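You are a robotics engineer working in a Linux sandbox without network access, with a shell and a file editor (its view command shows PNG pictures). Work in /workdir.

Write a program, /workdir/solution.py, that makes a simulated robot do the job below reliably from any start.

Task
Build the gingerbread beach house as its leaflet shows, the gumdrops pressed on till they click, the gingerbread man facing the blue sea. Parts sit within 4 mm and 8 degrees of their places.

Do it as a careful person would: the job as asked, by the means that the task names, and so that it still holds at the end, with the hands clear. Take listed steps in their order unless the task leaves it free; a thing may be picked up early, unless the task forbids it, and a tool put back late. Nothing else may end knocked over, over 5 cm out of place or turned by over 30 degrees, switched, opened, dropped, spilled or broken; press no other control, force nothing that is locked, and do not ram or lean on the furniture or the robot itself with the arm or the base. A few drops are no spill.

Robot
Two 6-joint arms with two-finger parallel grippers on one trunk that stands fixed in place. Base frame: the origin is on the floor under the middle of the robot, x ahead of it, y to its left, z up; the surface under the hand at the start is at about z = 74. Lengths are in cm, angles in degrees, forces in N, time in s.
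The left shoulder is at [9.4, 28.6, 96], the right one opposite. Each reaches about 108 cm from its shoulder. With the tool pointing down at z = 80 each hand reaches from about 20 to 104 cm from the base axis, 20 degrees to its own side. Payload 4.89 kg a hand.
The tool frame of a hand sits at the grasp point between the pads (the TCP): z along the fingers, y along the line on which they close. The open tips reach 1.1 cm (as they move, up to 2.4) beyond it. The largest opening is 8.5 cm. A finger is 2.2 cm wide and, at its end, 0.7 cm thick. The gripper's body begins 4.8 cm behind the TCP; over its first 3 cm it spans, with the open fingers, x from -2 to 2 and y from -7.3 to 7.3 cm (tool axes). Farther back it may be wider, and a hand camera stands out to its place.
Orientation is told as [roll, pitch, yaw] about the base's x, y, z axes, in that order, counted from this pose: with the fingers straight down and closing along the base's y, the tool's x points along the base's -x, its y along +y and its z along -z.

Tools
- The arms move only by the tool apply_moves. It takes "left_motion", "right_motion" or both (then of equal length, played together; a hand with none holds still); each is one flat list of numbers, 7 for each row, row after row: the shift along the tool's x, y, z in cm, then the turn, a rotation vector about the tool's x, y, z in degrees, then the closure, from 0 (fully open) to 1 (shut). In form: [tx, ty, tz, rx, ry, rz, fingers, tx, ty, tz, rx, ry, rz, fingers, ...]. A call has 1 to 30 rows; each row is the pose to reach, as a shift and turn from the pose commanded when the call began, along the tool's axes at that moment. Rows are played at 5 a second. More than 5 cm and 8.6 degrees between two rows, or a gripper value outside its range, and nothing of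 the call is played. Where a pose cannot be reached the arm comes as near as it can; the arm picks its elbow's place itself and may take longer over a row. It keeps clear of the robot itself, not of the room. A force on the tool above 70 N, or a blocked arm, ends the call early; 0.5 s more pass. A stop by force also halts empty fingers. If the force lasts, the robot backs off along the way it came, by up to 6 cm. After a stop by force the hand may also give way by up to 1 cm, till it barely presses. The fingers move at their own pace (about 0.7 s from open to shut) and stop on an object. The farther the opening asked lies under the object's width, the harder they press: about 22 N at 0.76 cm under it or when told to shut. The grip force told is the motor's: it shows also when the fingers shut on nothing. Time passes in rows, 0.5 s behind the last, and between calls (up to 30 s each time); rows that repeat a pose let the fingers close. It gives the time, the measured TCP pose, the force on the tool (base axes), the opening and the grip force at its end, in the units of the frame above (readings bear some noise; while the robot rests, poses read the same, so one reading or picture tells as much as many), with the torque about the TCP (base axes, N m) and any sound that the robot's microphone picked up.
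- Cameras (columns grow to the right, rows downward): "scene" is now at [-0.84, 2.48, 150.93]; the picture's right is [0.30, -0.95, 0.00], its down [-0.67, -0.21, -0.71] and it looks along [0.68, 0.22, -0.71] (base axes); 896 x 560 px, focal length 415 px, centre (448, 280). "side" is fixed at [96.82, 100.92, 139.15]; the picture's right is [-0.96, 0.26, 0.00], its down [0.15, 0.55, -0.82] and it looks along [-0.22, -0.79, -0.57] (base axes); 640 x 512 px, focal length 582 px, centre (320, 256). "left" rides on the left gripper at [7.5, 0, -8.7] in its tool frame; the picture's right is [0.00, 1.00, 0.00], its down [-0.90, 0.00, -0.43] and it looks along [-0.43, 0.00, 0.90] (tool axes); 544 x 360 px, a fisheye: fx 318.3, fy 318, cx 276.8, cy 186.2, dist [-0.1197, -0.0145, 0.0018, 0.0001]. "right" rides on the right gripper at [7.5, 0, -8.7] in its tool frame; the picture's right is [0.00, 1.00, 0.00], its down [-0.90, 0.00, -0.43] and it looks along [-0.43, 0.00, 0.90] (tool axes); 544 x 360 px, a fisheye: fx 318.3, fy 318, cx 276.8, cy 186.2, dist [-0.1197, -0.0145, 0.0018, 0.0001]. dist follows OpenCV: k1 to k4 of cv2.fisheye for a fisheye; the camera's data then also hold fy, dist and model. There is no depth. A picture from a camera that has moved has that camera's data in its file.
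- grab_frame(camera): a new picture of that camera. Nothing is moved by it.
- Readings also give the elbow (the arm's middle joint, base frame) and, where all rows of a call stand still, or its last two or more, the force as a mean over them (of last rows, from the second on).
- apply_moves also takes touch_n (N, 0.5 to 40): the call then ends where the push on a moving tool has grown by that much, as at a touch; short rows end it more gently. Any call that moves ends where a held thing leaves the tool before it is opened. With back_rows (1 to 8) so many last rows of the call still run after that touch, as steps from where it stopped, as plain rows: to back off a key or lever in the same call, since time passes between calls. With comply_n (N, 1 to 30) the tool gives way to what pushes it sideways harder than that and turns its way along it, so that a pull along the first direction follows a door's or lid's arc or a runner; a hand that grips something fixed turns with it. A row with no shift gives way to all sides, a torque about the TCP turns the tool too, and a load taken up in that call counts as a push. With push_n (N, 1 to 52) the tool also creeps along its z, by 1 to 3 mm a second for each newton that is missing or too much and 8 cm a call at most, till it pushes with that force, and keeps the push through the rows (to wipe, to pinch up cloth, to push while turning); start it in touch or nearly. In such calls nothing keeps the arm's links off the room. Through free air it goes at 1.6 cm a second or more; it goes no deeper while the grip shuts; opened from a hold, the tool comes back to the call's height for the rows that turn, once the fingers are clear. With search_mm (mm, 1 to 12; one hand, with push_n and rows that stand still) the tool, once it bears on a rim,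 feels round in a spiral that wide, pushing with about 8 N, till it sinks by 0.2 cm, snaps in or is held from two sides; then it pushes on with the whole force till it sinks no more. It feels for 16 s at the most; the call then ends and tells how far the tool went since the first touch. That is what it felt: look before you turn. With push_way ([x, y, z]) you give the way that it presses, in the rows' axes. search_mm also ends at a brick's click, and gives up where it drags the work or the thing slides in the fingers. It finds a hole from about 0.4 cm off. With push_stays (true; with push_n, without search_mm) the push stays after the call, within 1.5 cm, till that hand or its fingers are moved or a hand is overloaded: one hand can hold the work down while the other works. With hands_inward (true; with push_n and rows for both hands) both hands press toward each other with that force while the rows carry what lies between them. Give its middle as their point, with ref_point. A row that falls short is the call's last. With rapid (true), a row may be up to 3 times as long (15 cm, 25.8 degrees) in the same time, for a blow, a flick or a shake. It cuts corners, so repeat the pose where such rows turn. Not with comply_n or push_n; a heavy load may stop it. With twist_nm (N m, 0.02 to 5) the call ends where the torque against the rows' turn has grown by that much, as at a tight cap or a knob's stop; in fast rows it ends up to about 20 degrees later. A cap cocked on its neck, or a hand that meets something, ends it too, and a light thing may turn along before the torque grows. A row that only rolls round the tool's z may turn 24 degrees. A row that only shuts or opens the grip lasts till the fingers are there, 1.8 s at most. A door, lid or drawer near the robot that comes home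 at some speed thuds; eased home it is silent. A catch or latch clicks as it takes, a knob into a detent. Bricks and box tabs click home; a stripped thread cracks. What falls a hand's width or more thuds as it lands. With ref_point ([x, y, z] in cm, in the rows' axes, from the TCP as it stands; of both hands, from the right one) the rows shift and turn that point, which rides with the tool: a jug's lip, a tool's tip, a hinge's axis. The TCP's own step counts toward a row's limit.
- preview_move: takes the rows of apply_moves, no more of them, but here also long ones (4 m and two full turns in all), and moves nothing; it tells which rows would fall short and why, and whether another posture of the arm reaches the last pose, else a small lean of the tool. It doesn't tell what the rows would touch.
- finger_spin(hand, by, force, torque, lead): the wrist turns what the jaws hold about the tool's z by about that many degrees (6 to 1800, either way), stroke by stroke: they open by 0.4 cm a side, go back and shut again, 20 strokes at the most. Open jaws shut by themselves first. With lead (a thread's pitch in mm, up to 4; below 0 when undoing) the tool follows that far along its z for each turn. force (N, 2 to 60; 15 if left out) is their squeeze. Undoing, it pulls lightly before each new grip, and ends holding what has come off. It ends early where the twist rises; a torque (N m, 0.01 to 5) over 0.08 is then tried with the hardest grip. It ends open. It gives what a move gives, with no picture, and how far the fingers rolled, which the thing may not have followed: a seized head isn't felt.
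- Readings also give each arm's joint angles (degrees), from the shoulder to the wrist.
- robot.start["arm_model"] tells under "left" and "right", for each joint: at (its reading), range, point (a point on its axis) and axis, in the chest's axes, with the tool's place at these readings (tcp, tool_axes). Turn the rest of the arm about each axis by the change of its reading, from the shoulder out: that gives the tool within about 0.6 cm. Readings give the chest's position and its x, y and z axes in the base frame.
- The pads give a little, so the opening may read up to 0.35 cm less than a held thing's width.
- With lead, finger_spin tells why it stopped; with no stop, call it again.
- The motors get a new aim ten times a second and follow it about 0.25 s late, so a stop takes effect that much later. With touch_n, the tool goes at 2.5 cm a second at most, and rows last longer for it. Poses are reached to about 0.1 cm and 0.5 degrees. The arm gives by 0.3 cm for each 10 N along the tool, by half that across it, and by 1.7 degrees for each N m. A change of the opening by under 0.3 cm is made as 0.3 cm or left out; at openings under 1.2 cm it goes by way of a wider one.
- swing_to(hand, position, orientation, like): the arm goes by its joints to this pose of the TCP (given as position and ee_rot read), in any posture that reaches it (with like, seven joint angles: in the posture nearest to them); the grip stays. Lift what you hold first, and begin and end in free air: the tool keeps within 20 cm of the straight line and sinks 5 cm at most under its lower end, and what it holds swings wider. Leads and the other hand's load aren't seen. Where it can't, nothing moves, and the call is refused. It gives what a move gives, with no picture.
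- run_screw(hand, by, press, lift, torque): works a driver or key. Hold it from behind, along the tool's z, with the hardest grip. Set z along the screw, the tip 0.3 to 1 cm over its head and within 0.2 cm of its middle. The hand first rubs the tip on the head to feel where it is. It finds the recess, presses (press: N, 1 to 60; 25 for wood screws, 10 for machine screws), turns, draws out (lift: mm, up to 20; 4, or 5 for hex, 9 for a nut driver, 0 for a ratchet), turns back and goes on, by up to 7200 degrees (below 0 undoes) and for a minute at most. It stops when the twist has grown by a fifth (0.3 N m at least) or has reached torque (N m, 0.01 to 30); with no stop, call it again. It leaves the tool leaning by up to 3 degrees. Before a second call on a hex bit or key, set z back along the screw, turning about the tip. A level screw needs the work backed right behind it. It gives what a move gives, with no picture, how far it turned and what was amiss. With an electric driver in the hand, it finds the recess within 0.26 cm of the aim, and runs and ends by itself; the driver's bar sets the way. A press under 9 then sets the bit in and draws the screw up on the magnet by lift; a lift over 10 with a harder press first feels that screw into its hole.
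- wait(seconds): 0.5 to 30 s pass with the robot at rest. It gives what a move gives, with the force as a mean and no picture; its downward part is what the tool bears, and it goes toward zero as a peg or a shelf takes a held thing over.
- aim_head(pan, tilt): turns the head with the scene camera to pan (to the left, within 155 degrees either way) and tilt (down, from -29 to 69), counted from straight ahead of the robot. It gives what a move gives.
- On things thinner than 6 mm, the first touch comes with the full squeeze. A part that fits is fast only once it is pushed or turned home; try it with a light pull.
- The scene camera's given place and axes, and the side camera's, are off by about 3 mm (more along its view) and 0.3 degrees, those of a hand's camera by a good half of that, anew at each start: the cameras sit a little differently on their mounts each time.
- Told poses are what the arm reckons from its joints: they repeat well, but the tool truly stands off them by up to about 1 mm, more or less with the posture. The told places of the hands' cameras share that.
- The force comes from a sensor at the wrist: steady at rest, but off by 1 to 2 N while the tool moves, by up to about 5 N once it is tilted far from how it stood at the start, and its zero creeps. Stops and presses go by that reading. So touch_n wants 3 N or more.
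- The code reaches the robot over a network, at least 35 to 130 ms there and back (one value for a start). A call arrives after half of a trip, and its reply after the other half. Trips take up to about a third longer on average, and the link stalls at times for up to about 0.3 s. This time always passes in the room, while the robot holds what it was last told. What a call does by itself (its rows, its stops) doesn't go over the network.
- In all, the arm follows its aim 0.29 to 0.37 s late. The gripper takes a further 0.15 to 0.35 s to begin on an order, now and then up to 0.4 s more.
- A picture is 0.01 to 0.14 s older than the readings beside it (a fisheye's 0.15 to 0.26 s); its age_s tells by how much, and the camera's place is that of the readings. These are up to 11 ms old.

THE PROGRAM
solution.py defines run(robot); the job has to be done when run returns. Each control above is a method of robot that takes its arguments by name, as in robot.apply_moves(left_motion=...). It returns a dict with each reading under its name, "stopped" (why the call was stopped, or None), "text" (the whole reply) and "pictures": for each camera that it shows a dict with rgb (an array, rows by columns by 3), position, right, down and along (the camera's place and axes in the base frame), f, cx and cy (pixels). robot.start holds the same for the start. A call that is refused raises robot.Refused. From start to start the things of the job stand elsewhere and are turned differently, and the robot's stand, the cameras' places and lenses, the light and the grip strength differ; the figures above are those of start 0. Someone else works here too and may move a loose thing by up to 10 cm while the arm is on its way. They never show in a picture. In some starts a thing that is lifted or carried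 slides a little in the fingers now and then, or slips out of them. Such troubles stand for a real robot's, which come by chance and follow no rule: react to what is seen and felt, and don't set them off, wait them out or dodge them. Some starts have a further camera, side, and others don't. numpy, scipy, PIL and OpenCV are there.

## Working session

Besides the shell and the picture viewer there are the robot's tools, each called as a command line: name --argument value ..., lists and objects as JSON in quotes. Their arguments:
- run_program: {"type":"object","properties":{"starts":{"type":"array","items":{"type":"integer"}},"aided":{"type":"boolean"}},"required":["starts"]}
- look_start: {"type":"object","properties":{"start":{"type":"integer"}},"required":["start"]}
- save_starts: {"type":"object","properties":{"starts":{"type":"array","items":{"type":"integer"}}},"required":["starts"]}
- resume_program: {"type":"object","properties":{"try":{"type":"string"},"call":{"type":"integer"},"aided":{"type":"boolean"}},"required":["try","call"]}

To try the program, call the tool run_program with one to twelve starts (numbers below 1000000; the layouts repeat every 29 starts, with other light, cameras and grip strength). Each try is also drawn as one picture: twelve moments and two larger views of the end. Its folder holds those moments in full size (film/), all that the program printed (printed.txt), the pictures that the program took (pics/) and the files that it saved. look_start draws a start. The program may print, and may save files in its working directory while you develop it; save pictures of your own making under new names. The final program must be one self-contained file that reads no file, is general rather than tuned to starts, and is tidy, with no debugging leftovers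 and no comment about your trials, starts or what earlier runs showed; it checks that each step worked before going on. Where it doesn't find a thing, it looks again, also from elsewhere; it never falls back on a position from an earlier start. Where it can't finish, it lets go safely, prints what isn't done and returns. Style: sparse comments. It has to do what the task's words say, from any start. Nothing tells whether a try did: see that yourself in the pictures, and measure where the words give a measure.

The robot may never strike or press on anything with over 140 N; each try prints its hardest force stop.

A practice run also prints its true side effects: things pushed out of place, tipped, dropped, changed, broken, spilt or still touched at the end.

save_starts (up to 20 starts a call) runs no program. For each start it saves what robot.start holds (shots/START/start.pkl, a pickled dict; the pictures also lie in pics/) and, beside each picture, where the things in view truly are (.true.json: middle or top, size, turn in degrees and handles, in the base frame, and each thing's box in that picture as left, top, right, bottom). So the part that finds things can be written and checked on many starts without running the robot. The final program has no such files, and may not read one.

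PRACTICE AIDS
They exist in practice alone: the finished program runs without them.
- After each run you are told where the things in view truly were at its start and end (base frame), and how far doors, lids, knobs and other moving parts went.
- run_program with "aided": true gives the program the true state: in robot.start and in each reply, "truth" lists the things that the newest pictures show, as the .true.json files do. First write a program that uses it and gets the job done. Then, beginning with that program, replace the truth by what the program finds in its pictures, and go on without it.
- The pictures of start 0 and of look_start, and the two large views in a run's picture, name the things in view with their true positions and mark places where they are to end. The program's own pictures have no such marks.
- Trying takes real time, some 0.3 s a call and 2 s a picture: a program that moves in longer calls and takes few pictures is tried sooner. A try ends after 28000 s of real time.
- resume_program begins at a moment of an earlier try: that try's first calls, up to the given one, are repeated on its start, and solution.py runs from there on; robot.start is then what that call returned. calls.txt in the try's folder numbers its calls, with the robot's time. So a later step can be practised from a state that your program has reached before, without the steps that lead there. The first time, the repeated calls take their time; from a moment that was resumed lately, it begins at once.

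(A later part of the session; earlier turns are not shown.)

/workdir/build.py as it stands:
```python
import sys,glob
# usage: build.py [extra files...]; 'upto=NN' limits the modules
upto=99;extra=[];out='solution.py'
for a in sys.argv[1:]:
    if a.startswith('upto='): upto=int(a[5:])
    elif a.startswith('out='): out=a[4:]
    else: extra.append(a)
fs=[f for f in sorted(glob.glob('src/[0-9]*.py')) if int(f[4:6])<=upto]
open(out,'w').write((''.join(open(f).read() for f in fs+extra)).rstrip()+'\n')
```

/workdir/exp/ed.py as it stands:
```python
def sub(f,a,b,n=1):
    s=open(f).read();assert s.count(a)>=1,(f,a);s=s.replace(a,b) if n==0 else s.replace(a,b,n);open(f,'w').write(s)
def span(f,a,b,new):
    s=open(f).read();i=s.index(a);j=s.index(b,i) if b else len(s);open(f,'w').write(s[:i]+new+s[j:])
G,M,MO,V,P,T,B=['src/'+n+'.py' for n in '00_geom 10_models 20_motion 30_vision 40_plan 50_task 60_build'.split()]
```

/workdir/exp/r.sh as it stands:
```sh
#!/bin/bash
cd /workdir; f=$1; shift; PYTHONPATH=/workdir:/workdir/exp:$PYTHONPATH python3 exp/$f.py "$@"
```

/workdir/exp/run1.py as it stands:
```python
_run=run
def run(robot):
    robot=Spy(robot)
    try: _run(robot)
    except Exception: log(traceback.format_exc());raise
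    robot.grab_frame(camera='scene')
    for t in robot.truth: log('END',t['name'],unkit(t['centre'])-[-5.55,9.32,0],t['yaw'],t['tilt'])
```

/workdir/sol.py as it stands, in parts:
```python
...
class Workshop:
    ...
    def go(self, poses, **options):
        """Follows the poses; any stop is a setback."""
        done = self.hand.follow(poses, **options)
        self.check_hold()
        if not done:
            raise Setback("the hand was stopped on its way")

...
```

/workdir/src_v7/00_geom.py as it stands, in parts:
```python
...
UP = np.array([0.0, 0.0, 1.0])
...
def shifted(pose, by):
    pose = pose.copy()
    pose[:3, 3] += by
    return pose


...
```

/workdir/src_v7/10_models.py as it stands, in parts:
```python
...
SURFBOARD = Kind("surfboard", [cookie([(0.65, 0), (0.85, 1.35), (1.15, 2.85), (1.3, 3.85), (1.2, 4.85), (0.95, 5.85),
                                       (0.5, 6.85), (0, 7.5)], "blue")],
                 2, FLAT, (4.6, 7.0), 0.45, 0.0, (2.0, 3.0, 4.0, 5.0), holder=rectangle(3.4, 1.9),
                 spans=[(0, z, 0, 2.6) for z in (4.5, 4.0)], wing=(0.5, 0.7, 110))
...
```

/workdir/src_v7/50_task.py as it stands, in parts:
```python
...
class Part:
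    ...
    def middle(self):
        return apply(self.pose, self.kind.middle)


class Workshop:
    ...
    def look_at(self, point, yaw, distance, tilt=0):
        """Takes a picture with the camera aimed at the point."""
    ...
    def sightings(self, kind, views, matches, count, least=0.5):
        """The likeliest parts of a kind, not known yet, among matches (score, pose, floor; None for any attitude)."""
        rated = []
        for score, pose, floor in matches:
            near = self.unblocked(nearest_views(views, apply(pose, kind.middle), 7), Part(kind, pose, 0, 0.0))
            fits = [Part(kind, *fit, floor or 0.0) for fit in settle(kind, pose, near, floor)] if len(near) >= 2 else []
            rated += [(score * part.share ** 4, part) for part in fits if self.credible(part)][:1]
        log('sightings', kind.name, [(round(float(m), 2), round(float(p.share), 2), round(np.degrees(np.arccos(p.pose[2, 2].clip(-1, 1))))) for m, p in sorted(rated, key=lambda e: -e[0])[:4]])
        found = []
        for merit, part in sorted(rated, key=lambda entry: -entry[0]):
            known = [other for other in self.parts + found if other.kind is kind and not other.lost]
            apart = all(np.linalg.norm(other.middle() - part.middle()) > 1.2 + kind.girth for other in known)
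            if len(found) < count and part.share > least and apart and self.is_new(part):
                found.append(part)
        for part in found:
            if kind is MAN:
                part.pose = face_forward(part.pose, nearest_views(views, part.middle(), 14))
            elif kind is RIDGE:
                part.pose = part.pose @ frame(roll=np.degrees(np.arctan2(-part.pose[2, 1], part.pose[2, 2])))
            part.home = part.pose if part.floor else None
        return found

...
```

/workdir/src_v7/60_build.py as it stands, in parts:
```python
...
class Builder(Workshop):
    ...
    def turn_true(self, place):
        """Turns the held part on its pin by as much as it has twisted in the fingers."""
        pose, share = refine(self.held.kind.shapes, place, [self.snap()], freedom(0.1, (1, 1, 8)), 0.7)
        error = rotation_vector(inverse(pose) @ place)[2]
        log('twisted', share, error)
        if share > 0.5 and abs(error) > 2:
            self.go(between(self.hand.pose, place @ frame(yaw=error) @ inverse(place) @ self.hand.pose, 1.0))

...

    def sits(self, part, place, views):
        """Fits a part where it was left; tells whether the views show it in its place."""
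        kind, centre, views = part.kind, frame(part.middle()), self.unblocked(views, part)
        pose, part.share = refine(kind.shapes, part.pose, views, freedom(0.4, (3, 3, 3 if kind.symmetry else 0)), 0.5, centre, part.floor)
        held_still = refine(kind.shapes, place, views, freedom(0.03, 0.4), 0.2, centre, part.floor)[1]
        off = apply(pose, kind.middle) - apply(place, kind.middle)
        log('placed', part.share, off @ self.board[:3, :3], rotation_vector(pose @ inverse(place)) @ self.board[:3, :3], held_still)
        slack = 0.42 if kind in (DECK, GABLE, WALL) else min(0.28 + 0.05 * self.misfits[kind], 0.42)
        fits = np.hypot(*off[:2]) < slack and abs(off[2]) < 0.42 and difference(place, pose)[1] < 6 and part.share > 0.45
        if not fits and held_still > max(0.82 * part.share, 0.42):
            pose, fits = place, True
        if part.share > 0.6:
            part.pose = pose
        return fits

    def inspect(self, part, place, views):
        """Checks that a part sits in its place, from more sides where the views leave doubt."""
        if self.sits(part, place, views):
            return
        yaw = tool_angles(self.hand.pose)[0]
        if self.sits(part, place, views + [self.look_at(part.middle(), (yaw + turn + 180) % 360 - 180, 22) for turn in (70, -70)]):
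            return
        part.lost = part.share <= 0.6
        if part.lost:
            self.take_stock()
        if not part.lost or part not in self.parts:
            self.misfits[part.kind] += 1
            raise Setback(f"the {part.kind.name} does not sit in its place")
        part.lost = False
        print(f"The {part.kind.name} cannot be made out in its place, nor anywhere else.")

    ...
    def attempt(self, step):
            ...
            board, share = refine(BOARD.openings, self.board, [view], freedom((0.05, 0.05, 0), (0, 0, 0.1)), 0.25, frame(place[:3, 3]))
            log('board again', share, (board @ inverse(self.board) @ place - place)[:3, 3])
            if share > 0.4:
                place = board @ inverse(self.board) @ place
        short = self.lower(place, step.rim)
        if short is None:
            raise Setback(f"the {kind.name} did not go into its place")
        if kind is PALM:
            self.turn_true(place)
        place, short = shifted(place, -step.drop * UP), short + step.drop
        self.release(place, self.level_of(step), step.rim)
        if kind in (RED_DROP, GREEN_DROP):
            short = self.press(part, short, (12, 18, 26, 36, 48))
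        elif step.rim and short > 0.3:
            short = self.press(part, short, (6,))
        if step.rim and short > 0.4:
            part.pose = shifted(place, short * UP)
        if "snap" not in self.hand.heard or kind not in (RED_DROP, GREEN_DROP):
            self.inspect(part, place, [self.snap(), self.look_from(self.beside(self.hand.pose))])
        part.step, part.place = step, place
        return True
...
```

resume_program --try "027_start226" --call 432 --aided true

```text
start 226: the program ran to its end; ended at 1379 s after 420 calls; force stops 0; side effects: none; picture: runs/030_start226/film.png
truly, at the start (base frame, cm): candy stilt middle [59.9, 22.8, 77.9], turned -135.0 degrees; candy stilt middle [56.5, 19.4, 77.9], turned -135.0 degrees; candy stilt middle [53.1, 16.1, 77.9], turned -135.0 degrees; candy stilt middle [49.7, 12.7, 77.9], turned -135.0 degrees; gingerbread deck middle [107.2, 32.2, 76.0], turned -136.0 degrees; gingerbread gable middle [100.5, 44.5, 79.8], turned -135.0 degrees; gingerbread wall middle [94.0, 51.0, 77.6], turned -135.0 degrees; gingerbread roof middle [78.4, 43.6, 75.8], turned 63.0 degrees; gingerbread gable middle [97.2, 47.7, 79.8], turned -135.0 degrees; gingerbread wall middle [90.7, 54.2, 77.6], turned -135.0 degrees; gingerbread roof middle [75.4, 33.8, 75.8], turned -135.0 degrees; ridge candy middle [87.1, 45.5, 76.2], turned -135.0 degrees; palm trunk middle [61.3, 3.0, 81.6], turned -135.0 degrees; palm top middle [68.3, -2.3, 75.6], turned 165.0 degrees; cookie surfboard middle [62.6, 15.9, 78.6], turned -135.0 degrees; gingerbread man middle [56.4, 9.8, 78.3], turned -135.0 degrees
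truly, at the end (base frame, cm): candy stilt middle [83.3, 21.5, 78.3], turned -120.0 degrees; candy stilt middle [91.4, 29.6, 78.3], turned -136.0 degrees; candy stilt middle [89.7, 15.1, 78.3], turned -137.0 degrees; candy stilt middle [97.8, 23.2, 78.3], turned -121.0 degrees; gingerbread deck middle [90.5, 22.4, 80.8], turned -135.0 degrees; gingerbread gable middle [88.6, 24.3, 84.2], turned -135.0 degrees; gingerbread wall middle [88.3, 20.2, 83.1], turned 135.0 degrees; gingerbread roof middle [88.3, 20.2, 88.0], turned 45.0 degrees; gingerbread gable middle [92.6, 20.3, 84.2], turned -135.0 degrees; gingerbread wall middle [92.8, 24.6, 83.1], turned 134.0 degrees; gingerbread roof middle [92.8, 24.5, 88.0], turned -135.0 degrees; ridge candy middle [90.5, 22.4, 89.5], turned -135.0 degrees; palm trunk middle [83.4, 11.7, 82.0], turned -120.0 degrees; palm top middle [83.5, 11.6, 88.2], turned -165.0 degrees; cookie surfboard middle [73.2, 14.9, 77.1], turned 45.0 degrees; gingerbread man middle [77.9, 16.0, 78.6], turned -135.0 degrees
C 0/0.3 0/0.2 0/0.2 -10/1.2 0/0.3 0/0.3 0/0.3 0/0.2 0/0.2 0/0.3 0/0.3 0/0.3 0/0.3 0/0.3 0/0.3 0/0.3 0/0.3 0/0.3 0/0.2 -123/1.3 -123/-1.9 -123/-1.9 -123/-1.9 -123/-1.9 -123/-1.9 -123/-1.9 -123/-1.9 -123/-1.9 -123/-1.9 -123/-1.9
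E 0/0.1 0/0.1 0/0.1 0/0.1 0/0.2 0/0.2 0/0.1 0/0.1 0/0.2 0/0.1 -8/0.1 0/0.2 -2/0.2 0/0.2 0/0.1 0/0.1 3/0.1 0/0.1 0/0.2 -123/-1.9 -123/-1.9 -123/-1.9 -123/-1.9 -123/-1.9 -123/-1.9 -123/-1.9 -123/-1.9 -123/-1.9 -123/-1.9 -123/-1.9
```

```bash
cd /workdir && PYTHONPATH=exp python3 - <<'E'
from ed import *
sub(B,"share > 0.5 and abs(error) > 2:","share > 0.45 and abs(error) > 3.5:")
sub(B,"""            self.turn_true(place)
""","""            self.turn_true(place)
        elif kind is SURFBOARD:
            # Let go just over the slot's floor, it settles upright and cannot jam askew.
            self.go([shifted(self.hand.pose, 0.3 * UP)] * 2)
""")
sub(B,"def sits(self, part, place, views):","def sits(self, part, place, views, least):")
sub(B,"and part.share > 0.45\n","and part.share > least\n")
sub(B,"max(0.82 * part.share, 0.42)","max(0.82 * part.share, least - 0.03)")
sub(B,"if self.sits(part, place, views):","if self.sits(part, place, views, 0.58):")
sub(B,"""        if self.sits(part, place, views + [self.look_at(part.middle(), (yaw + turn + 180) % 360 - 180, 22) for turn in (70, -70)]):
""","""        views = views + [self.look_at(part.middle(), (yaw + turn + 180) % 360 - 180, 22) for turn in (70, -70)]
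        if self.sits(part, place, views, 0.45):
""")
E
cat exp/pick.py exp/drop.py; python3 build.py exp/log.py exp/pick.py exp/drop.py exp/run1.py
```

```text
PICK=lambda r:[int(r.integers(0,4)),int(r.integers(5,9)),int(r.integers(9,13)),int(r.choice([4,13,14,15,17])),int(r.choice([16,18,19]))]


# dev harness: lets chosen parts fall once per step
_state={'done':set(),'rng':None,'step':None,'n':0}
_go=Builder.go
def _go2(self,poses,**o):
    st=_state['step']
    if not(self.held and st is not None and st not in _state['done'] and _state['want'](STEPS.index(st)) and self.held.kind is st.kind): return _go(self,poses,**o)
    rng=_state['rng'];lift=_state['n']==0;_state['n']+=1
    if lift and rng.random()<.6: return _go(self,poses,**o)
    _state['done'].add(st);hand=self.hand;keep=hand.opening
    k=int(rng.integers(max(len(poses)-5,0),len(poses))) if lift else int(rng.integers(0,min(5,len(poses)) if rng.random()<.6 else max(len(poses)-2,1)))
    poses=poses+[poses[-1]]*3
    if k>20: hand.follow(poses[:k-20]);poses=poses[k-20:];k=20
    wide=max(self.grasp.width+.45,1.25);rows=[]
    for i,p in enumerate(poses[:k+4]):
        s=inverse(hand.pose)@p
        rows+=[*map(float,s[:3,3]),*map(float,rotation_vector(s)),float(1-(keep if i<k else wide)/8.5)]
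    hand.read(self.robot.apply_moves(left_motion=rows));hand.opening=wide
    log('DROPPED',self.held.kind.name,'lift'*lift,k,len(poses),unkit(hand.pose[:3,3]))
    self.robot.wait(seconds=1.5)
    self.robot.grab_frame(camera='scene')
    for t in self.robot.truth:
        if self.held.kind.name.split()[-1] in t['name']: log('  truth',t['name'],unkit(t['centre']),t['yaw'],t['tilt'])
    self.check_hold()
Builder.go=_go2
_carry=Builder.carry_out
def _carry_out(self,step):
    _state['step']=step;_state['n']=0
    try: _carry(self,step)
    except Trouble as why:
        log('TROUBLE',why)
        if step.kind in (STILT,DECK): raise
        with suppress(Setback,Trouble): self.recover()
        if self.held or self.passed: raise
        for p in list(self.parts):
            if p.lost: self.parts.remove(p)
        skip=[step]+[s for s in STEPS if (step.kind is GABLE and s.kind in (WALL,ROOF,RIDGE)) or (step.kind is ROOF and s.kind is RIDGE) or (step.kind is TRUNK and s.kind is PALM)]
        _state['skip']+=skip
Builder.carry_out=_carry_out
_open=Builder.open_steps
Builder.open_steps=lambda self:[s for s in _open(self) if s not in _state['skip']]
_run0=run
def run(robot):
    seed=int(robot.start['pictures']['scene']['rgb'].astype(np.int64).sum()%100003)
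    rng=_state['rng']=np.random.default_rng(seed);_state['skip']=[]
    chosen=set(PICK(rng));log('HARNESS',sorted(chosen))
    _state['want']=lambda i:i in chosen
    _run0(robot)
```

run_program --starts '[233,234,235,236,237,238,239,240]' --aided true

```text
start 233: the program ran to its end; ended at 1370 s after 775 calls; force stops 0; side effects: none; picture: runs/031_start233/film.png
truly, at the start (base frame, cm): candy stilt middle [59.9, 22.8, 77.9], turned -135.0 degrees; candy stilt middle [56.5, 19.4, 77.9], turned -135.0 degrees; candy stilt middle [53.1, 16.1, 77.9], turned -135.0 degrees; candy stilt middle [49.7, 12.7, 77.9], turned -135.0 degrees; gingerbread deck middle [106.3, 36.5, 76.0], turned -135.0 degrees; gingerbread gable middle [100.5, 44.5, 79.8], turned -135.0 degrees; gingerbread wall middle [94.0, 51.0, 77.6], turned -135.0 degrees; gingerbread roof middle [81.9, 40.3, 75.8], turned -135.0 degrees; gingerbread gable middle [97.2, 47.7, 79.8], turned -135.0 degrees; gingerbread wall middle [90.7, 54.2, 77.6], turned -135.0 degrees; gingerbread roof middle [70.8, 35.7, 75.8], turned 46.0 degrees; ridge candy middle [87.1, 45.5, 76.2], turned -135.0 degrees; palm trunk middle [61.3, 3.0, 81.6], turned -135.0 degrees; palm top middle [64.6, 8.6, 75.6], turned -64.0 degrees; cookie surfboard middle [62.6, 15.9, 78.6], turned -135.0 degrees; gingerbread man middle [56.4, 9.8, 78.3], turned -135.0 degrees
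truly, at the end (base frame, cm): candy stilt middle [83.3, 21.4, 78.3], turned -126.0 degrees; candy stilt middle [91.4, 29.5, 78.3], turned -134.0 degrees; candy stilt middle [89.7, 15.1, 78.3], turned -134.0 degrees; candy stilt middle [97.8, 23.2, 78.3], turned -122.0 degrees; gingerbread deck middle [90.5, 22.3, 80.8], turned -135.0 degrees; gingerbread gable middle [88.5, 24.2, 84.2], turned -134.0 degrees; gingerbread wall middle [88.3, 20.0, 83.1], turned 135.0 degrees; gingerbread roof middle [92.7, 24.5, 88.0], turned -134.0 degrees; gingerbread gable middle [92.6, 20.3, 84.2], turned -135.0 degrees; gingerbread wall middle [92.7, 24.6, 83.1], turned 135.0 degrees; gingerbread roof middle [88.2, 20.2, 88.0], turned 46.0 degrees; ridge candy middle [90.4, 22.4, 89.5], turned -134.0 degrees; palm trunk middle [83.4, 11.5, 82.0], turned -110.0 degrees; palm top middle [83.5, 11.5, 88.2], turned -45.0 degrees; cookie surfboard middle [78.9, 20.4, 79.0], turned -135.0 degrees; gingerbread man middle [77.9, 15.9, 78.6], turned -135.0 degrees
Trying again: the stilt left the fingers.
Trying again: the red gumdrop left the fingers.
Trying again: the wall left the fingers.
Trying again: the roof left the fingers.
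Trying again: the palm trunk left the fingers.
The beach house is built.

start 234: the program ran to its end; ended at 2226 s after 1133 calls; force stops 0; side effects: none; picture: runs/031_start234/film.png
truly, at the start (base frame, cm): candy stilt middle [59.9, 22.8, 77.9], turned -135.0 degrees; candy stilt middle [56.5, 19.4, 77.9], turned -135.0 degrees; candy stilt middle [53.1, 16.1, 77.9], turned -135.0 degrees; candy stilt middle [49.7, 12.7, 77.9], turned -135.0 degrees; gingerbread deck middle [106.4, 34.2, 76.0], turned -49.0 degrees; gingerbread gable middle [100.5, 44.5, 79.8], turned -135.0 degrees; gingerbread wall middle [94.0, 51.0, 77.6], turned -135.0 degrees; gingerbread roof middle [83.3, 39.3, 75.8], turned -24.0 degrees; gingerbread gable middle [97.2, 47.7, 79.8], turned -135.0 degrees; gingerbread wall middle [90.7, 54.2, 77.6], turned -135.0 degrees; gingerbread roof middle [75.4, 33.8, 75.8], turned -135.0 degrees; ridge candy middle [87.1, 45.5, 76.2], turned -135.0 degrees; palm trunk middle [61.3, 3.0, 81.6], turned -135.0 degrees; palm top middle [69.1, -3.7, 75.6], turned 58.0 degrees; cookie surfboard middle [62.6, 15.9, 78.6], turned -135.0 degrees; gingerbread man middle [56.4, 9.8, 78.3], turned -135.0 degrees
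truly, at the end (base frame, cm): candy stilt middle [83.3, 21.4, 78.3], turned -121.0 degrees; candy stilt middle [91.3, 29.5, 78.3], turned -136.0 degrees; candy stilt middle [89.7, 15.0, 78.3], turned -142.0 degrees; candy stilt middle [97.7, 23.2, 78.3], turned -122.0 degrees; gingerbread deck middle [90.4, 22.3, 80.8], turned 45.0 degrees; gingerbread gable middle [92.4, 20.2, 84.2], turned -135.0 degrees; gingerbread wall middle [94.0, 51.0, 77.6], turned -135.0 degrees; gingerbread roof middle [83.3, 39.3, 75.8], turned -24.0 degrees; gingerbread gable middle [98.2, 31.9, 76.1], turned -128.0 degrees; gingerbread wall middle [90.7, 54.2, 77.6], turned -135.0 degrees; gingerbread roof middle [75.4, 33.8, 75.8], turned -135.0 degrees; ridge candy middle [87.1, 45.5, 76.2], turned -135.0 degrees; palm trunk middle [83.4, 11.6, 82.0], turned -121.0 degrees; palm top middle [83.4, 11.5, 88.2], turned 75.0 degrees; cookie surfboard middle [78.9, 20.3, 79.0], turned -135.0 degrees; gingerbread man middle [77.8, 15.9, 78.6], turned -135.0 degrees
Trying again: the stilt left the fingers.
Trying again: the deck left the fingers.
Trying again: the green gumdrop left the fingers.
Trying again: the red gumdrop is not where it was.
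Trying again: the gable left the fingers.
Trying again: the surfboard left the fingers.
Trying again: the gingerbread man does not sit in its place.
The beach house is built.

start 235: the program ran to its end; ended at 2113 s after 1117 calls; force stops 0; side effects: none; picture: runs/031_start235/film.png
truly, at the start (base frame, cm): candy stilt middle [59.9, 22.8, 77.9], turned -135.0 degrees; candy stilt middle [56.5, 19.4, 77.9], turned -135.0 degrees; candy stilt middle [53.1, 16.1, 77.9], turned -135.0 degrees; candy stilt middle [49.7, 12.7, 77.9], turned -135.0 degrees; gingerbread deck middle [106.3, 36.5, 76.0], turned -135.0 degrees; gingerbread gable middle [100.5, 44.5, 79.8], turned -135.0 degrees; gingerbread wall middle [94.0, 51.0, 77.6], turned -135.0 degrees; gingerbread roof middle [81.9, 40.3, 75.8], turned -135.0 degrees; gingerbread gable middle [97.2, 47.7, 79.8], turned -135.0 degrees; gingerbread wall middle [90.7, 54.2, 77.6], turned -135.0 degrees; gingerbread roof middle [75.4, 33.8, 75.8], turned -135.0 degrees; ridge candy middle [87.1, 45.5, 76.2], turned -135.0 degrees; palm trunk middle [61.3, 3.0, 81.6], turned -135.0 degrees; palm top middle [68.0, 9.8, 75.6], turned -135.0 degrees; cookie surfboard middle [62.6, 15.9, 78.6], turned -135.0 degrees; gingerbread man middle [56.4, 9.8, 78.3], turned -135.0 degrees
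truly, at the end (base frame, cm): candy stilt middle [83.3, 21.5, 78.3], turned -131.0 degrees; candy stilt middle [91.4, 29.6, 78.3], turned -125.0 degrees; candy stilt middle [89.7, 15.1, 78.3], turned -135.0 degrees; candy stilt middle [97.8, 23.2, 78.3], turned -123.0 degrees; gingerbread deck middle [90.5, 22.4, 80.8], turned -135.0 degrees; gingerbread gable middle [88.5, 24.3, 84.2], turned -135.0 degrees; gingerbread wall middle [88.3, 20.0, 83.1], turned 135.0 degrees; gingerbread roof middle [92.7, 24.5, 88.0], turned -134.0 degrees; gingerbread gable middle [92.5, 20.3, 84.2], turned -135.0 degrees; gingerbread wall middle [92.8, 24.5, 83.1], turned 135.0 degrees; gingerbread roof middle [88.3, 20.1, 88.0], turned -134.0 degrees; ridge candy middle [90.6, 22.3, 89.5], turned -134.0 degrees; palm trunk middle [83.4, 11.5, 82.0], turned -49.0 degrees; palm top middle [83.4, 11.5, 88.2], turned -106.0 degrees; cookie surfboard middle [78.9, 20.4, 79.0], turned -135.0 degrees; gingerbread man middle [77.8, 16.0, 78.6], turned -135.0 degrees
Trying again: the stilt left the fingers.
Trying again: the stilt left the fingers.
Trying again: the green gumdrop left the fingers.
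Trying again: the wall left the fingers.
Trying again: the roof left the fingers.
Trying again: the roof is not where it was.
Trying again: the palm trunk left the fingers.
Trying again: the palm trunk left the fingers.
The beach house is built.

start 236: the program ran to its end; ended at 2685 s after 1603 calls; force stops 0; side effects: none; picture: runs/031_start236/film.png
truly, at the start (base frame, cm): candy stilt middle [59.9, 22.8, 77.9], turned -135.0 degrees; candy stilt middle [56.5, 19.4, 77.9], turned -135.0 degrees; candy stilt middle [53.1, 16.1, 77.9], turned -135.0 degrees; candy stilt middle [49.7, 12.7, 77.9], turned -135.0 degrees; gingerbread deck middle [109.4, 34.6, 76.0], turned 24.0 degrees; gingerbread gable middle [100.5, 44.5, 79.8], turned -135.0 degrees; gingerbread wall middle [94.0, 51.0, 77.6], turned -135.0 degrees; gingerbread roof middle [77.2, 44.7, 75.8], turned -38.0 degrees; gingerbread gable middle [97.2, 47.7, 79.8], turned -135.0 degrees; gingerbread wall middle [90.7, 54.2, 77.6], turned -135.0 degrees; gingerbread roof middle [75.4, 33.8, 75.8], turned -135.0 degrees; ridge candy middle [87.1, 45.5, 76.2], turned -135.0 degrees; palm trunk middle [61.3, 3.0, 81.6], turned -135.0 degrees; palm top middle [75.2, 3.1, 75.6], turned 95.0 degrees; cookie surfboard middle [62.6, 15.9, 78.6], turned -135.0 degrees; gingerbread man middle [56.4, 9.8, 78.3], turned -135.0 degrees
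truly, at the end (base frame, cm): candy stilt middle [83.3, 21.5, 78.3], turned -122.0 degrees; candy stilt middle [89.7, 15.1, 78.3], turned -165.0 degrees; candy stilt middle [91.4, 29.5, 78.3], turned -121.0 degrees; candy stilt middle [97.8, 23.2, 78.3], turned -122.0 degrees; gingerbread deck middle [90.6, 22.4, 80.8], turned 45.0 degrees; gingerbread gable middle [88.5, 24.3, 84.2], turned -135.0 degrees; gingerbread wall middle [88.3, 20.1, 83.1], turned 135.0 degrees; gingerbread roof middle [88.4, 20.1, 88.0], turned 45.0 degrees; gingerbread gable middle [92.5, 20.4, 84.2], turned -135.0 degrees; gingerbread wall middle [92.9, 24.6, 83.1], turned 135.0 degrees; gingerbread roof middle [92.8, 24.5, 88.0], turned -135.0 degrees; ridge candy middle [90.6, 22.3, 89.5], turned -135.0 degrees; palm trunk middle [83.5, 11.6, 82.0], turned -119.0 degrees; palm top middle [83.5, 11.6, 88.2], turned 75.0 degrees; cookie surfboard middle [62.6, 15.9, 78.6], turned -135.0 degrees; gingerbread man middle [56.5, 6.5, 75.1], turned 93.0 degrees
Trying again: the stilt left the fingers.
Trying again: the stilt left the fingers.
Trying again: the deck left the fingers.
Trying again: the red gumdrop left the fingers.
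Trying again: the gable left the fingers.
Trying again: the wall left the fingers.
Trying again: the palm top does not sit in its place.
Trying again: the gingerbread man left the fingers.
Trying again: the fingers missed the gingerbread man.
Trying again: the fingers missed the gingerbread man.
Trying again: the fingers missed the gingerbread man.
Trying again: the fingers missed the gingerbread man.
Trying again: the fingers missed the gingerbread man.
Trying again: the fingers missed the gingerbread man.
Trying again: the fingers missed the gingerbread man.
Trying again: the fingers missed the gingerbread man.
Trying again: the fingers missed the gingerbread man.
Trying again: the fingers missed the gingerbread man.
Trying again: the fingers missed the gingerbread man.
Trying again: the fingers missed the gingerbread man.
Stopped: the gingerbread man would not go into its place.
Not done: gingerbread man, surfboard.

start 237: the program ran to its end; ended at 1562 s after 871 calls; force stops 0; side effects: none; picture: runs/031_start237/film.png
truly, at the start (base frame, cm): candy stilt middle [59.9, 22.8, 77.9], turned -135.0 degrees; candy stilt middle [56.5, 19.4, 77.9], turned -135.0 degrees; candy stilt middle [53.1, 16.1, 77.9], turned -135.0 degrees; candy stilt middle [49.7, 12.7, 77.9], turned -135.0 degrees; gingerbread deck middle [106.1, 32.8, 76.0], turned 147.0 degrees; gingerbread gable middle [100.5, 44.5, 79.8], turned -135.0 degrees; gingerbread wall middle [94.0, 51.0, 77.6], turned -135.0 degrees; gingerbread roof middle [81.9, 41.3, 75.8], turned -144.0 degrees; gingerbread gable middle [97.2, 47.7, 79.8], turned -135.0 degrees; gingerbread wall middle [90.7, 54.2, 77.6], turned -135.0 degrees; gingerbread roof middle [69.2, 28.4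, 75.8], turned 173.0 degrees; ridge candy middle [87.1, 45.5, 76.2], turned -135.0 degrees; palm trunk middle [61.3, 3.0, 81.6], turned -135.0 degrees; palm top middle [67.0, -3.7, 75.6], turned 64.0 degrees; cookie surfboard middle [62.6, 15.9, 78.6], turned -135.0 degrees; gingerbread man middle [56.4, 9.8, 78.3], turned -135.0 degrees
truly, at the end (base frame, cm): candy stilt middle [83.3, 21.5, 78.3], turned -120.0 degrees; candy stilt middle [91.4, 29.6, 78.3], turned -135.0 degrees; candy stilt middle [89.7, 15.1, 78.3], turned -140.0 degrees; candy stilt middle [97.7, 23.2, 78.3], turned -120.0 degrees; gingerbread deck middle [90.5, 22.3, 80.8], turned -134.0 degrees; gingerbread gable middle [88.5, 24.3, 84.2], turned -134.0 degrees; gingerbread wall middle [88.3, 20.1, 83.1], turned 135.0 degrees; gingerbread roof middle [92.7, 24.5, 88.0], turned -134.0 degrees; gingerbread gable middle [92.5, 20.3, 84.2], turned -135.0 degrees; gingerbread wall middle [92.8, 24.6, 83.1], turned 136.0 degrees; gingerbread roof middle [88.2, 20.2, 88.0], turned -135.0 degrees; ridge candy middle [90.5, 22.3, 89.5], turned -134.0 degrees; palm trunk middle [83.4, 11.6, 82.0], turned -141.0 degrees; palm top middle [83.4, 11.5, 88.2], turned 74.0 degrees; cookie surfboard middle [79.0, 20.4, 79.0], turned -135.0 degrees; gingerbread man middle [77.9, 16.0, 78.6], turned -134.0 degrees
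Trying again: the stilt left the fingers.
Trying again: the red gumdrop left the fingers.
Trying again: the gable left the fingers.
Trying again: the palm trunk left the fingers.
Trying again: the palm top left the fingers.
The beach house is built.

start 238: the program ran to its end; ended at 1454 s after 774 calls; force stops 0; side effects: none; picture: runs/031_start238/film.png
truly, at the start (base frame, cm): candy stilt middle [59.9, 29.9, 77.9], turned -135.0 degrees; candy stilt middle [56.5, 26.5, 77.9], turned -135.0 degrees; candy stilt middle [53.1, 23.1, 77.9], turned -135.0 degrees; candy stilt middle [49.7, 19.7, 77.9], turned -135.0 degrees; gingerbread deck middle [106.3, 43.6, 76.0], turned -135.0 degrees; gingerbread gable middle [100.5, 51.5, 79.8], turned -135.0 degrees; gingerbread wall middle [94.0, 58.1, 77.6], turned -135.0 degrees; gingerbread roof middle [81.9, 47.4, 75.8], turned -135.0 degrees; gingerbread gable middle [97.2, 54.8, 79.8], turned -135.0 degrees; gingerbread wall middle [90.7, 61.3, 77.6], turned -135.0 degrees; gingerbread roof middle [71.0, 45.3, 75.8], turned -45.0 degrees; ridge candy middle [87.1, 52.6, 76.2], turned -135.0 degrees; palm trunk middle [61.3, 10.1, 81.6], turned -135.0 degrees; palm top middle [69.4, 10.0, 75.6], turned 149.0 degrees; cookie surfboard middle [62.6, 23.0, 78.6], turned -135.0 degrees; gingerbread man middle [56.4, 16.8, 78.3], turned -135.0 degrees
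truly, at the end (base frame, cm): candy stilt middle [97.8, 30.3, 78.3], turned -135.0 degrees; candy stilt middle [91.4, 36.7, 78.3], turned -132.0 degrees; candy stilt middle [89.7, 22.2, 78.3], turned -133.0 degrees; candy stilt middle [83.3, 28.6, 78.3], turned -120.0 degrees; gingerbread deck middle [90.5, 29.4, 80.8], turned -135.0 degrees; gingerbread gable middle [88.5, 31.5, 84.2], turned -135.0 degrees; gingerbread wall middle [88.3, 27.2, 83.1], turned 135.0 degrees; gingerbread roof middle [92.7, 31.7, 88.0], turned -135.0 degrees; gingerbread gable middle [92.5, 27.5, 84.2], turned -135.0 degrees; gingerbread wall middle [92.8, 31.8, 83.1], turned 135.0 degrees; gingerbread roof middle [88.3, 27.3, 88.0], turned 45.0 degrees; ridge candy middle [90.5, 29.5, 89.5], turned -135.0 degrees; palm trunk middle [83.4, 18.7, 82.0], turned -131.0 degrees; palm top middle [83.4, 18.7, 88.2], turned 136.0 degrees; cookie surfboard middle [78.9, 27.5, 79.0], turned -135.0 degrees; gingerbread man middle [77.8, 23.1, 78.6], turned -135.0 degrees
Trying again: the stilt left the fingers.
Trying again: the red gumdrop left the fingers.
Trying again: the gable left the fingers.
Trying again: the roof left the fingers.
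Trying again: the palm trunk left the fingers.
The beach house is built.

start 239: the program ran to its end; ended at 1950 s after 1065 calls; force stops 0; side effects: none; picture: runs/031_start239/film.png
truly, at the start (base frame, cm): candy stilt middle [59.9, 22.8, 77.9], turned -135.0 degrees; candy stilt middle [56.5, 19.4, 77.9], turned -135.0 degrees; candy stilt middle [53.1, 16.1, 77.9], turned -135.0 degrees; candy stilt middle [49.7, 12.7, 77.9], turned -135.0 degrees; gingerbread deck middle [106.3, 36.5, 76.0], turned -135.0 degrees; gingerbread gable middle [100.5, 44.5, 79.8], turned -135.0 degrees; gingerbread wall middle [94.0, 51.0, 77.6], turned -135.0 degrees; gingerbread roof middle [81.9, 40.3, 75.8], turned -135.0 degrees; gingerbread gable middle [97.2, 47.7, 79.8], turned -135.0 degrees; gingerbread wall middle [90.7, 54.2, 77.6], turned -135.0 degrees; gingerbread roof middle [75.4, 33.8, 75.8], turned -135.0 degrees; ridge candy middle [87.1, 45.5, 76.2], turned -135.0 degrees; palm trunk middle [61.3, 3.0, 81.6], turned -135.0 degrees; palm top middle [68.0, 9.8, 75.6], turned -135.0 degrees; cookie surfboard middle [62.6, 15.9, 78.6], turned -135.0 degrees; gingerbread man middle [56.4, 9.8, 78.3], turned -135.0 degrees
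truly, at the end (base frame, cm): candy stilt middle [83.3, 21.5, 78.3], turned -132.0 degrees; candy stilt middle [91.4, 29.5, 78.3], turned -135.0 degrees; candy stilt middle [89.7, 15.2, 78.3], turned -136.0 degrees; candy stilt middle [97.8, 23.2, 78.3], turned -122.0 degrees; gingerbread deck middle [90.5, 22.4, 80.8], turned -135.0 degrees; gingerbread gable middle [88.5, 24.3, 84.2], turned -134.0 degrees; gingerbread wall middle [88.3, 20.1, 83.1], turned 135.0 degrees; gingerbread roof middle [92.6, 24.7, 88.0], turned -134.0 degrees; gingerbread gable middle [92.6, 20.4, 84.2], turned -134.0 degrees; gingerbread wall middle [92.8, 24.6, 83.1], turned 135.0 degrees; gingerbread roof middle [88.4, 20.1, 88.0], turned -134.0 degrees; ridge candy middle [90.6, 22.3, 89.5], turned -134.0 degrees; palm trunk middle [83.4, 11.6, 82.0], turned -121.0 degrees; palm top middle [83.4, 11.6, 88.2], turned -105.0 degrees; cookie surfboard middle [78.9, 20.3, 79.0], turned -135.0 degrees; gingerbread man middle [77.9, 16.0, 78.6], turned -135.0 degrees
Trying again: the stilt left the fingers.
Trying again: the green gumdrop left the fingers.
Trying again: the red gumdrop left the fingers.
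Trying again: the gable left the fingers.
Trying again: the roof left the fingers.
Trying again: the surfboard left the fingers.
Trying again: the gingerbread man does not sit in its place.
The beach house is built.

start 240: the program ran to its end; ended at 2221 s after 996 calls; force stops 0; side effects: gb stilt on the floor; picture: runs/031_start240/film.png
truly, at the start (base frame, cm): candy stilt middle [59.9, 22.8, 77.9], turned -135.0 degrees; candy stilt middle [56.5, 19.4, 77.9], turned -135.0 degrees; candy stilt middle [53.1, 16.1, 77.9], turned -135.0 degrees; candy stilt middle [49.7, 12.7, 77.9], turned -135.0 degrees; gingerbread deck middle [108.3, 34.5, 76.0], turned 74.0 degrees; gingerbread gable middle [100.5, 44.5, 79.8], turned -135.0 degrees; gingerbread wall middle [94.0, 51.0, 77.6], turned -135.0 degrees; gingerbread roof middle [81.9, 40.3, 75.8], turned -135.0 degrees; gingerbread gable middle [97.2, 47.7, 79.8], turned -135.0 degrees; gingerbread wall middle [90.7, 54.2, 77.6], turned -135.0 degrees; gingerbread roof middle [73.2, 30.1, 75.8], turned 122.0 degrees; ridge candy middle [87.1, 45.5, 76.2], turned -135.0 degrees; palm trunk middle [61.3, 3.0, 81.6], turned -135.0 degrees; palm top middle [66.8, -0.8, 75.6], turned 7.0 degrees; cookie surfboard middle [62.6, 15.9, 78.6], turned -135.0 degrees; gingerbread man middle [56.4, 9.8, 78.3], turned -135.0 degrees
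truly, at the end (base frame, cm): candy stilt middle [89.7, 15.2, 78.3], turned -136.0 degrees; candy stilt middle [91.4, 29.6, 78.3], turned -135.0 degrees; candy stilt middle [97.7, 23.2, 78.3], turned -120.0 degrees; candy stilt middle [43.8, 31.6, 0.7], turned 66.0 degrees; gingerbread deck middle [108.3, 34.5, 76.0], turned 74.0 degrees; gingerbread gable middle [100.5, 44.5, 79.8], turned -135.0 degrees; gingerbread wall middle [94.0, 51.0, 77.6], turned -135.0 degrees; gingerbread roof middle [81.9, 40.3, 75.8], turned -135.0 degrees; gingerbread gable middle [97.2, 47.7, 79.8], turned -135.0 degrees; gingerbread wall middle [90.7, 54.2, 77.6], turned -135.0 degrees; gingerbread roof middle [73.2, 30.1, 75.8], turned 122.0 degrees; ridge candy middle [87.1, 45.5, 76.2], turned -135.0 degrees; palm trunk middle [61.3, 3.0, 81.6], turned -135.0 degrees; palm top middle [66.8, -0.8, 75.6], turned 7.0 degrees; cookie surfboard middle [62.6, 15.9, 78.6], turned -135.0 degrees; gingerbread man middle [56.4, 9.8, 78.3], turned -135.0 degrees
Trying again: the stilt left the fingers.
Trying again: the fingers missed the stilt.
Trying again: the fingers missed the stilt.
Trying again: the fingers missed the stilt.
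Stopped: the stilt cannot be gripped where it lies.
Not done: stilt, deck, green gumdrop, red gumdrop, green gumdrop, red gumdrop, gable, gable, wall, wall, roof, roof, ridge, palm trunk, palm top, gingerbread man, surfboard.
```

```bash
cd /workdir; awk '/DROPPED gingerbread man/{f=1} f' runs/031_start236/log.txt | grep -v -E "pic left|^stock|^new|^sight|^blobs| w 8\.[45]|^$|^SCAN" | sed -E 's/ t[0-9]+\/[0-9]+//; s/  +/ /g' | sed -n 1,44p | cut -c1-160
```

```text
(no output)
```

```bash
cd /workdir && awk '/DROPPED gable/{f=1} f' runs/031_start234/log.txt | grep -E "^DROP|truth.*gable|^refound|^STEP|TROUBLE|SETBACK|^SEARCH|^sightings|^searched" | sed -n 1,26p | cut -c1-160; echo; awk '/DROPPED stilt/{f=1} f' runs/031_start240/log.txt | grep -E "^DROP|truth.*stilt.* [0-9]{2,}$|^refound|^STEP|TROUBLE|SETBACK|^SEARCH|^relook| 3  .* w [01]" | sed -n 1,40p | cut -c1-160
```

```text
DROPPED gable  4 14 [-7.63,9.89,94.27]
  truth gingerbread gable [-28.28,0.71,79.8] -135.0 0
  truth gingerbread gable [-17.61,7.99,76.1] -128.0 91
SETBACK the gable left the fingers
SEARCH gable 246
sightings gable [(0.0, 0.2, 0), (0.0, 0.15, 98), (0.0, 0.13, 0), (0.0, 0.08, 0)]
sightings gable [(0.01, 0.33, 81), (0.01, 0.33, 82), (0.0, 0.24, 88), (0.0, 0.15, 80)]
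sightings gable [(0.0, 0.29, 92)]
sightings gable [(0.0, 0.14, 135), (0.0, 0.13, 79), (0.0, 0.13, 49), (0.0, 0.11, 21)]
sightings gable []
sightings gable [(0.01, 0.32, 84), (0.01, 0.32, 83), (0.01, 0.32, 84), (0.0, 0.18, 0)]
sightings gable [(0.0, 0.2, 6), (0.0, 0.19, 161), (0.0, 0.19, 9), (0.0, 0.11, 0)]
sightings gable [(0.0, 0.15, 154), (0.0, 0.14, 147), (0.0, 0.14, 161), (0.0, 0.13, 152)]
sightings gable []
  truth gingerbread gable [-17.61,7.99,76.1] -128.0 91
searched None 218 24
STEP gable 1.51 [-28.26,0.79,76.0] [44.85,-20.0,0.0] [45.31,-20.0,0.0] 0.0
SEARCH gable 295
sightings gable [(0.0, 0.16, 101), (0.0, 0.16, 0), (0.0, 0.11, 0), (0.0, 0.12, 0)]
sightings gable [(0.01, 0.33, 82), (0.01, 0.32, 82), (0.0, 0.23, 83), (0.0, 0.21, 71)]
sightings gable [(0.0, 0.18, 82)]
sightings gable []
sightings gable []
sightings gable []
sightings gable [(0.01, 0.33, 84), (0.01, 0.32, 84), (0.0, 0.14, 88), (0.0, 0.15, 0)]
sightings gable [(0.0, 0.21, 7), (0.0, 0.16, 0)]

DROPPED stilt  0 21 [24.34,-9.52,89.53]
  truth candy stilt [20.93,-30.26,0.7] 66.0 90
SETBACK the stilt left the fingers
SEARCH stilt 51
  truth candy stilt [20.93,-30.26,0.7] 66.0 90
STEP stilt 0.46 [25.32,-12.72,74.85] [-15.05,-14.0,0.0] [-0.16,-14.01,0.01] 0.0
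relook 0.88 0.9 0.82 [-0.04,0.04,0.02] [0.0,0.0,-0.01]
  #181 t380/716 3  [25.48,-13.01,79.82] F [-0.4,0.9,0.3] w 1.41 15.3   held [0.14,0.0,1.94] y-120 t1
STEP stilt 0.05 [20.5,-12.7,74.81] [-0.09,0.0,0.0] [-0.16,-0.01,0.01] 0.0
relook 0.95 0.96 0.83 [0.01,0.01,0.01] [0.01,0.0,0.01]
  #199 t416/763 3  [20.47,-12.65,79.57] F [0.1,0.2,0.4] w 1.41 15.9   
STEP stilt 0.07 [15.72,-12.7,74.84] [-14.88,0.0,0.0] [-15.16,0.0,0.02] 0.0
relook 0.92 0.91 0.85 [-0.02,0.01,0.01] [0.0,-0.01,0.0]
  #217 t447/801 3  [15.68,-12.74,79.64] F [-0.5,-0.3,0.2] w 1.41 13.5   
SEARCH stilt 116
  truth candy stilt [20.93,-30.26,0.7] 66.0 90
SEARCH stilt 146
refound stilt 0.44 [13.64,27.05,74.65] 135.69 90.05
  truth candy stilt [20.93,-30.26,0.7] 66.0 90
SEARCH stilt 190
  truth candy stilt [20.93,-30.26,0.7] 66.0 90
STEP rearrange stilt [13.64,27.05,74.65] [14.93,14.26,75.61] [-40.0,-26.0,0.0] [-39.97,-25.99,-0.06] 1.26 6.03 2040
relook 0.59 0.6 0.44 [0.08,-0.04,0.14] [2.09,-2.02,-1.75]
SETBACK the fingers missed the stilt
SEARCH stilt 242
refound stilt 0.45 [12.27,27.25,74.96] 146.35 81.9
  truth candy stilt [20.93,-30.26,0.7] 66.0 90
SEARCH stilt 272
refound stilt 0.55 [7.61,27.36,74.62] -44.31 90.96
  truth candy stilt [20.93,-30.26,0.7] 66.0 90
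STEP rearrange stilt [12.27,27.25,74.96] [20.92,14.61,75.61] [-30.0,-26.0,0.0] [-26.24,-24.47,-8.8] 5.6 6.06 2180
relook 0.8 0.86 0.45 [-0.08,0.13,-0.04] [0.62,-0.34,-0.62]
SETBACK the fingers missed the stilt
SEARCH stilt 320
refound stilt 0.42 [13.34,27.42,74.63] -43.32 90.92
  truth candy stilt [20.93,-30.26,0.7] 66.0 90
STEP rearrange stilt [13.34,27.42,74.63] [14.93,14.24,75.61] [-20.0,-26.0,0.0] [-19.59,-25.62,-0.94] 4.5 5.71 2040
relook 0.5 0.5 0.42 [-0.13,0.09,-0.02] [-0.28,0.33,0.52]
SETBACK the fingers missed the stilt
SEARCH stilt 404
```

```bash
cd /workdir && awk '/STEP gingerbread man/{f=1} f' runs/031_start236/log.txt | grep -v -E "pic left|^stock|^new|^sight|^blobs| w 8\.[45]|^$|^SCAN" | sed -E 's/ t[0-9]+\/[0-9]+//; s/  +/ /g' | sed -n 5,42p | cut -c1-160; export OMP_NUM_THREADS=1; exp/r.sh t49 "[('031*234',(-17.6,8,76.1),110,range(247,271))]"
```

```text
 #913 3 [30.77,-5.78,83.3] F [-1.2,-0.1,0.2] w 1.84 0.0 
 #914 8 t5 [28.15,-5.88,81.5] F [-1.3,0.2,0.5] w 1.84 0.0 
at grasp [0.02,-0.02,0.01]
 #915 3 [28.16,-5.87,81.49] F [-1.2,0.2,0.7] w 0.48 31.7 
 #916 6 [31.0,-5.85,85.0] F [0.2,0.3,0.3] w 0.0 25.2 held [-9.9,0.09,-0.39] y179 t146
SETBACK the gingerbread man left the fingers
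 #917 3 [31.0,-5.85,85.0] F [0.0,0.1,0.4] w 1.2 0.0 held [-9.18,0.16,1.94] y180 t97
 #918 4 [34.39,-5.88,87.24] F [0.4,0.2,-0.1] w 1.2 0.0 held [-9.14,0.18,6.01] y180 t97
SEARCH gingerbread man 355
icing [0.33,0.0]
icing [0.33,0.0]
refound gingerbread man 0.88 [34.67,-5.64,76.27] 41.42 96.53
 truth gingerbread man [34.51,-5.66,76.3] 45.0 97
searched None 60 6
STEP rearrange gingerbread man [34.67,-5.64,76.27] [27.58,-6.36,104.0] [-135.16,46.53,0.51] [-15.12,-32.8,57.27] 0.0 0.6 8
 #1013 30 [41.56,-13.94,88.41] F [-0.3,-0.5,0.2] w 3.48 0.1 held [-3.89,8.14,13.55] y180 t97
 #1014 4 [41.63,-13.78,82.16] F [-0.9,-0.7,0.8] w 3.48 0.1 held [0.7,8.02,9.28] y180 t97
 #1016 5 [41.73,-5.63,80.27] F [-0.4,-0.6,0.4] w 3.48 0.0 held [2.04,-0.14,7.99] y180 t97
relook 0.92 0.9 0.88 [0.06,0.01,-0.06] [0.14,-0.16,-0.02]
 #1018 3 [40.14,-5.72,78.63] F [-0.8,0.3,0.7] w 1.8 0.1 held [2.16,-0.02,5.7] y180 t97
 #1019 7 t5 [37.96,-5.67,76.62] F [-0.1,0.2,0.4] w 1.8 0.1 held [2.13,-0.02,2.73] y180 t97
at grasp [0.02,-0.02,-0.01]
 #1020 3 [37.96,-5.67,76.63] F [0.0,0.1,0.2] w 0.48 32.5 held [2.09,0.05,2.68] y181 t97
 #1021 4 [40.48,-5.61,79.57] F [0.3,-0.5,-0.2] w 0.44 32.2 held [2.05,-0.01,2.69] y180 t97
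 #1022 25 [29.8,-3.06,107.94] F [-0.9,0.8,0.1] w 0.44 32.1 held [2.06,0.02,2.75] y39 t45
 #1023 r16 [37.0,-11.62,102.0] F [-0.6,-1.3,0.5] w 2.4 0.1 held [-2.0,0.3,11.38] y108 t45
 #1024 r18 t5 [29.25,-7.11,103.97] F [-0.8,-0.9,0.2] w 2.4 0.1 held [-1.77,0.02,2.22] y109 t45
 #1025 r3 [29.27,-7.06,103.94] F [-0.8,-1.4,0.1] w 0.36 30.2 held [-1.76,0.09,2.22] y109 t45
 #1026 3 [29.8,-3.07,107.95] F [0.5,0.4,0.0] w 1.8 0.0 
 #1027 7 [34.28,-2.19,110.22] F [-0.9,0.5,0.9] w 1.8 0.1 
 #1028 4 [34.38,-2.25,110.23] F [-0.7,0.8,0.3] w 1.8 0.1 
 #1029 r8 [29.26,-7.07,103.94] F [-0.4,-0.8,-0.1] w 0.36 31.0 
STEP gingerbread man 9.97 [27.58,-6.36,104.0] [25.0,56.0,0.0] [-134.98,56.0,-0.02] 0.0
 #1030 21 [19.86,-12.06,114.45] F [0.5,-1.1,0.9] w 3.48 0.0 
 #1032 5 [22.67,-4.58,112.51] F [0.2,-0.6,0.8] w 3.48 0.0 
relook 0.68 0.64 0.3 [0.26,-0.19,0.0] [0.0,0.0,0.62]
 #1034 3 [24.33,-4.94,111.24] F [0.2,-0.6,1.5] w 1.8 0.2 
 #1035 8 t5 [26.83,-5.78,109.49] F [0.8,-0.4,0.1] w 1.8 0.1 
```

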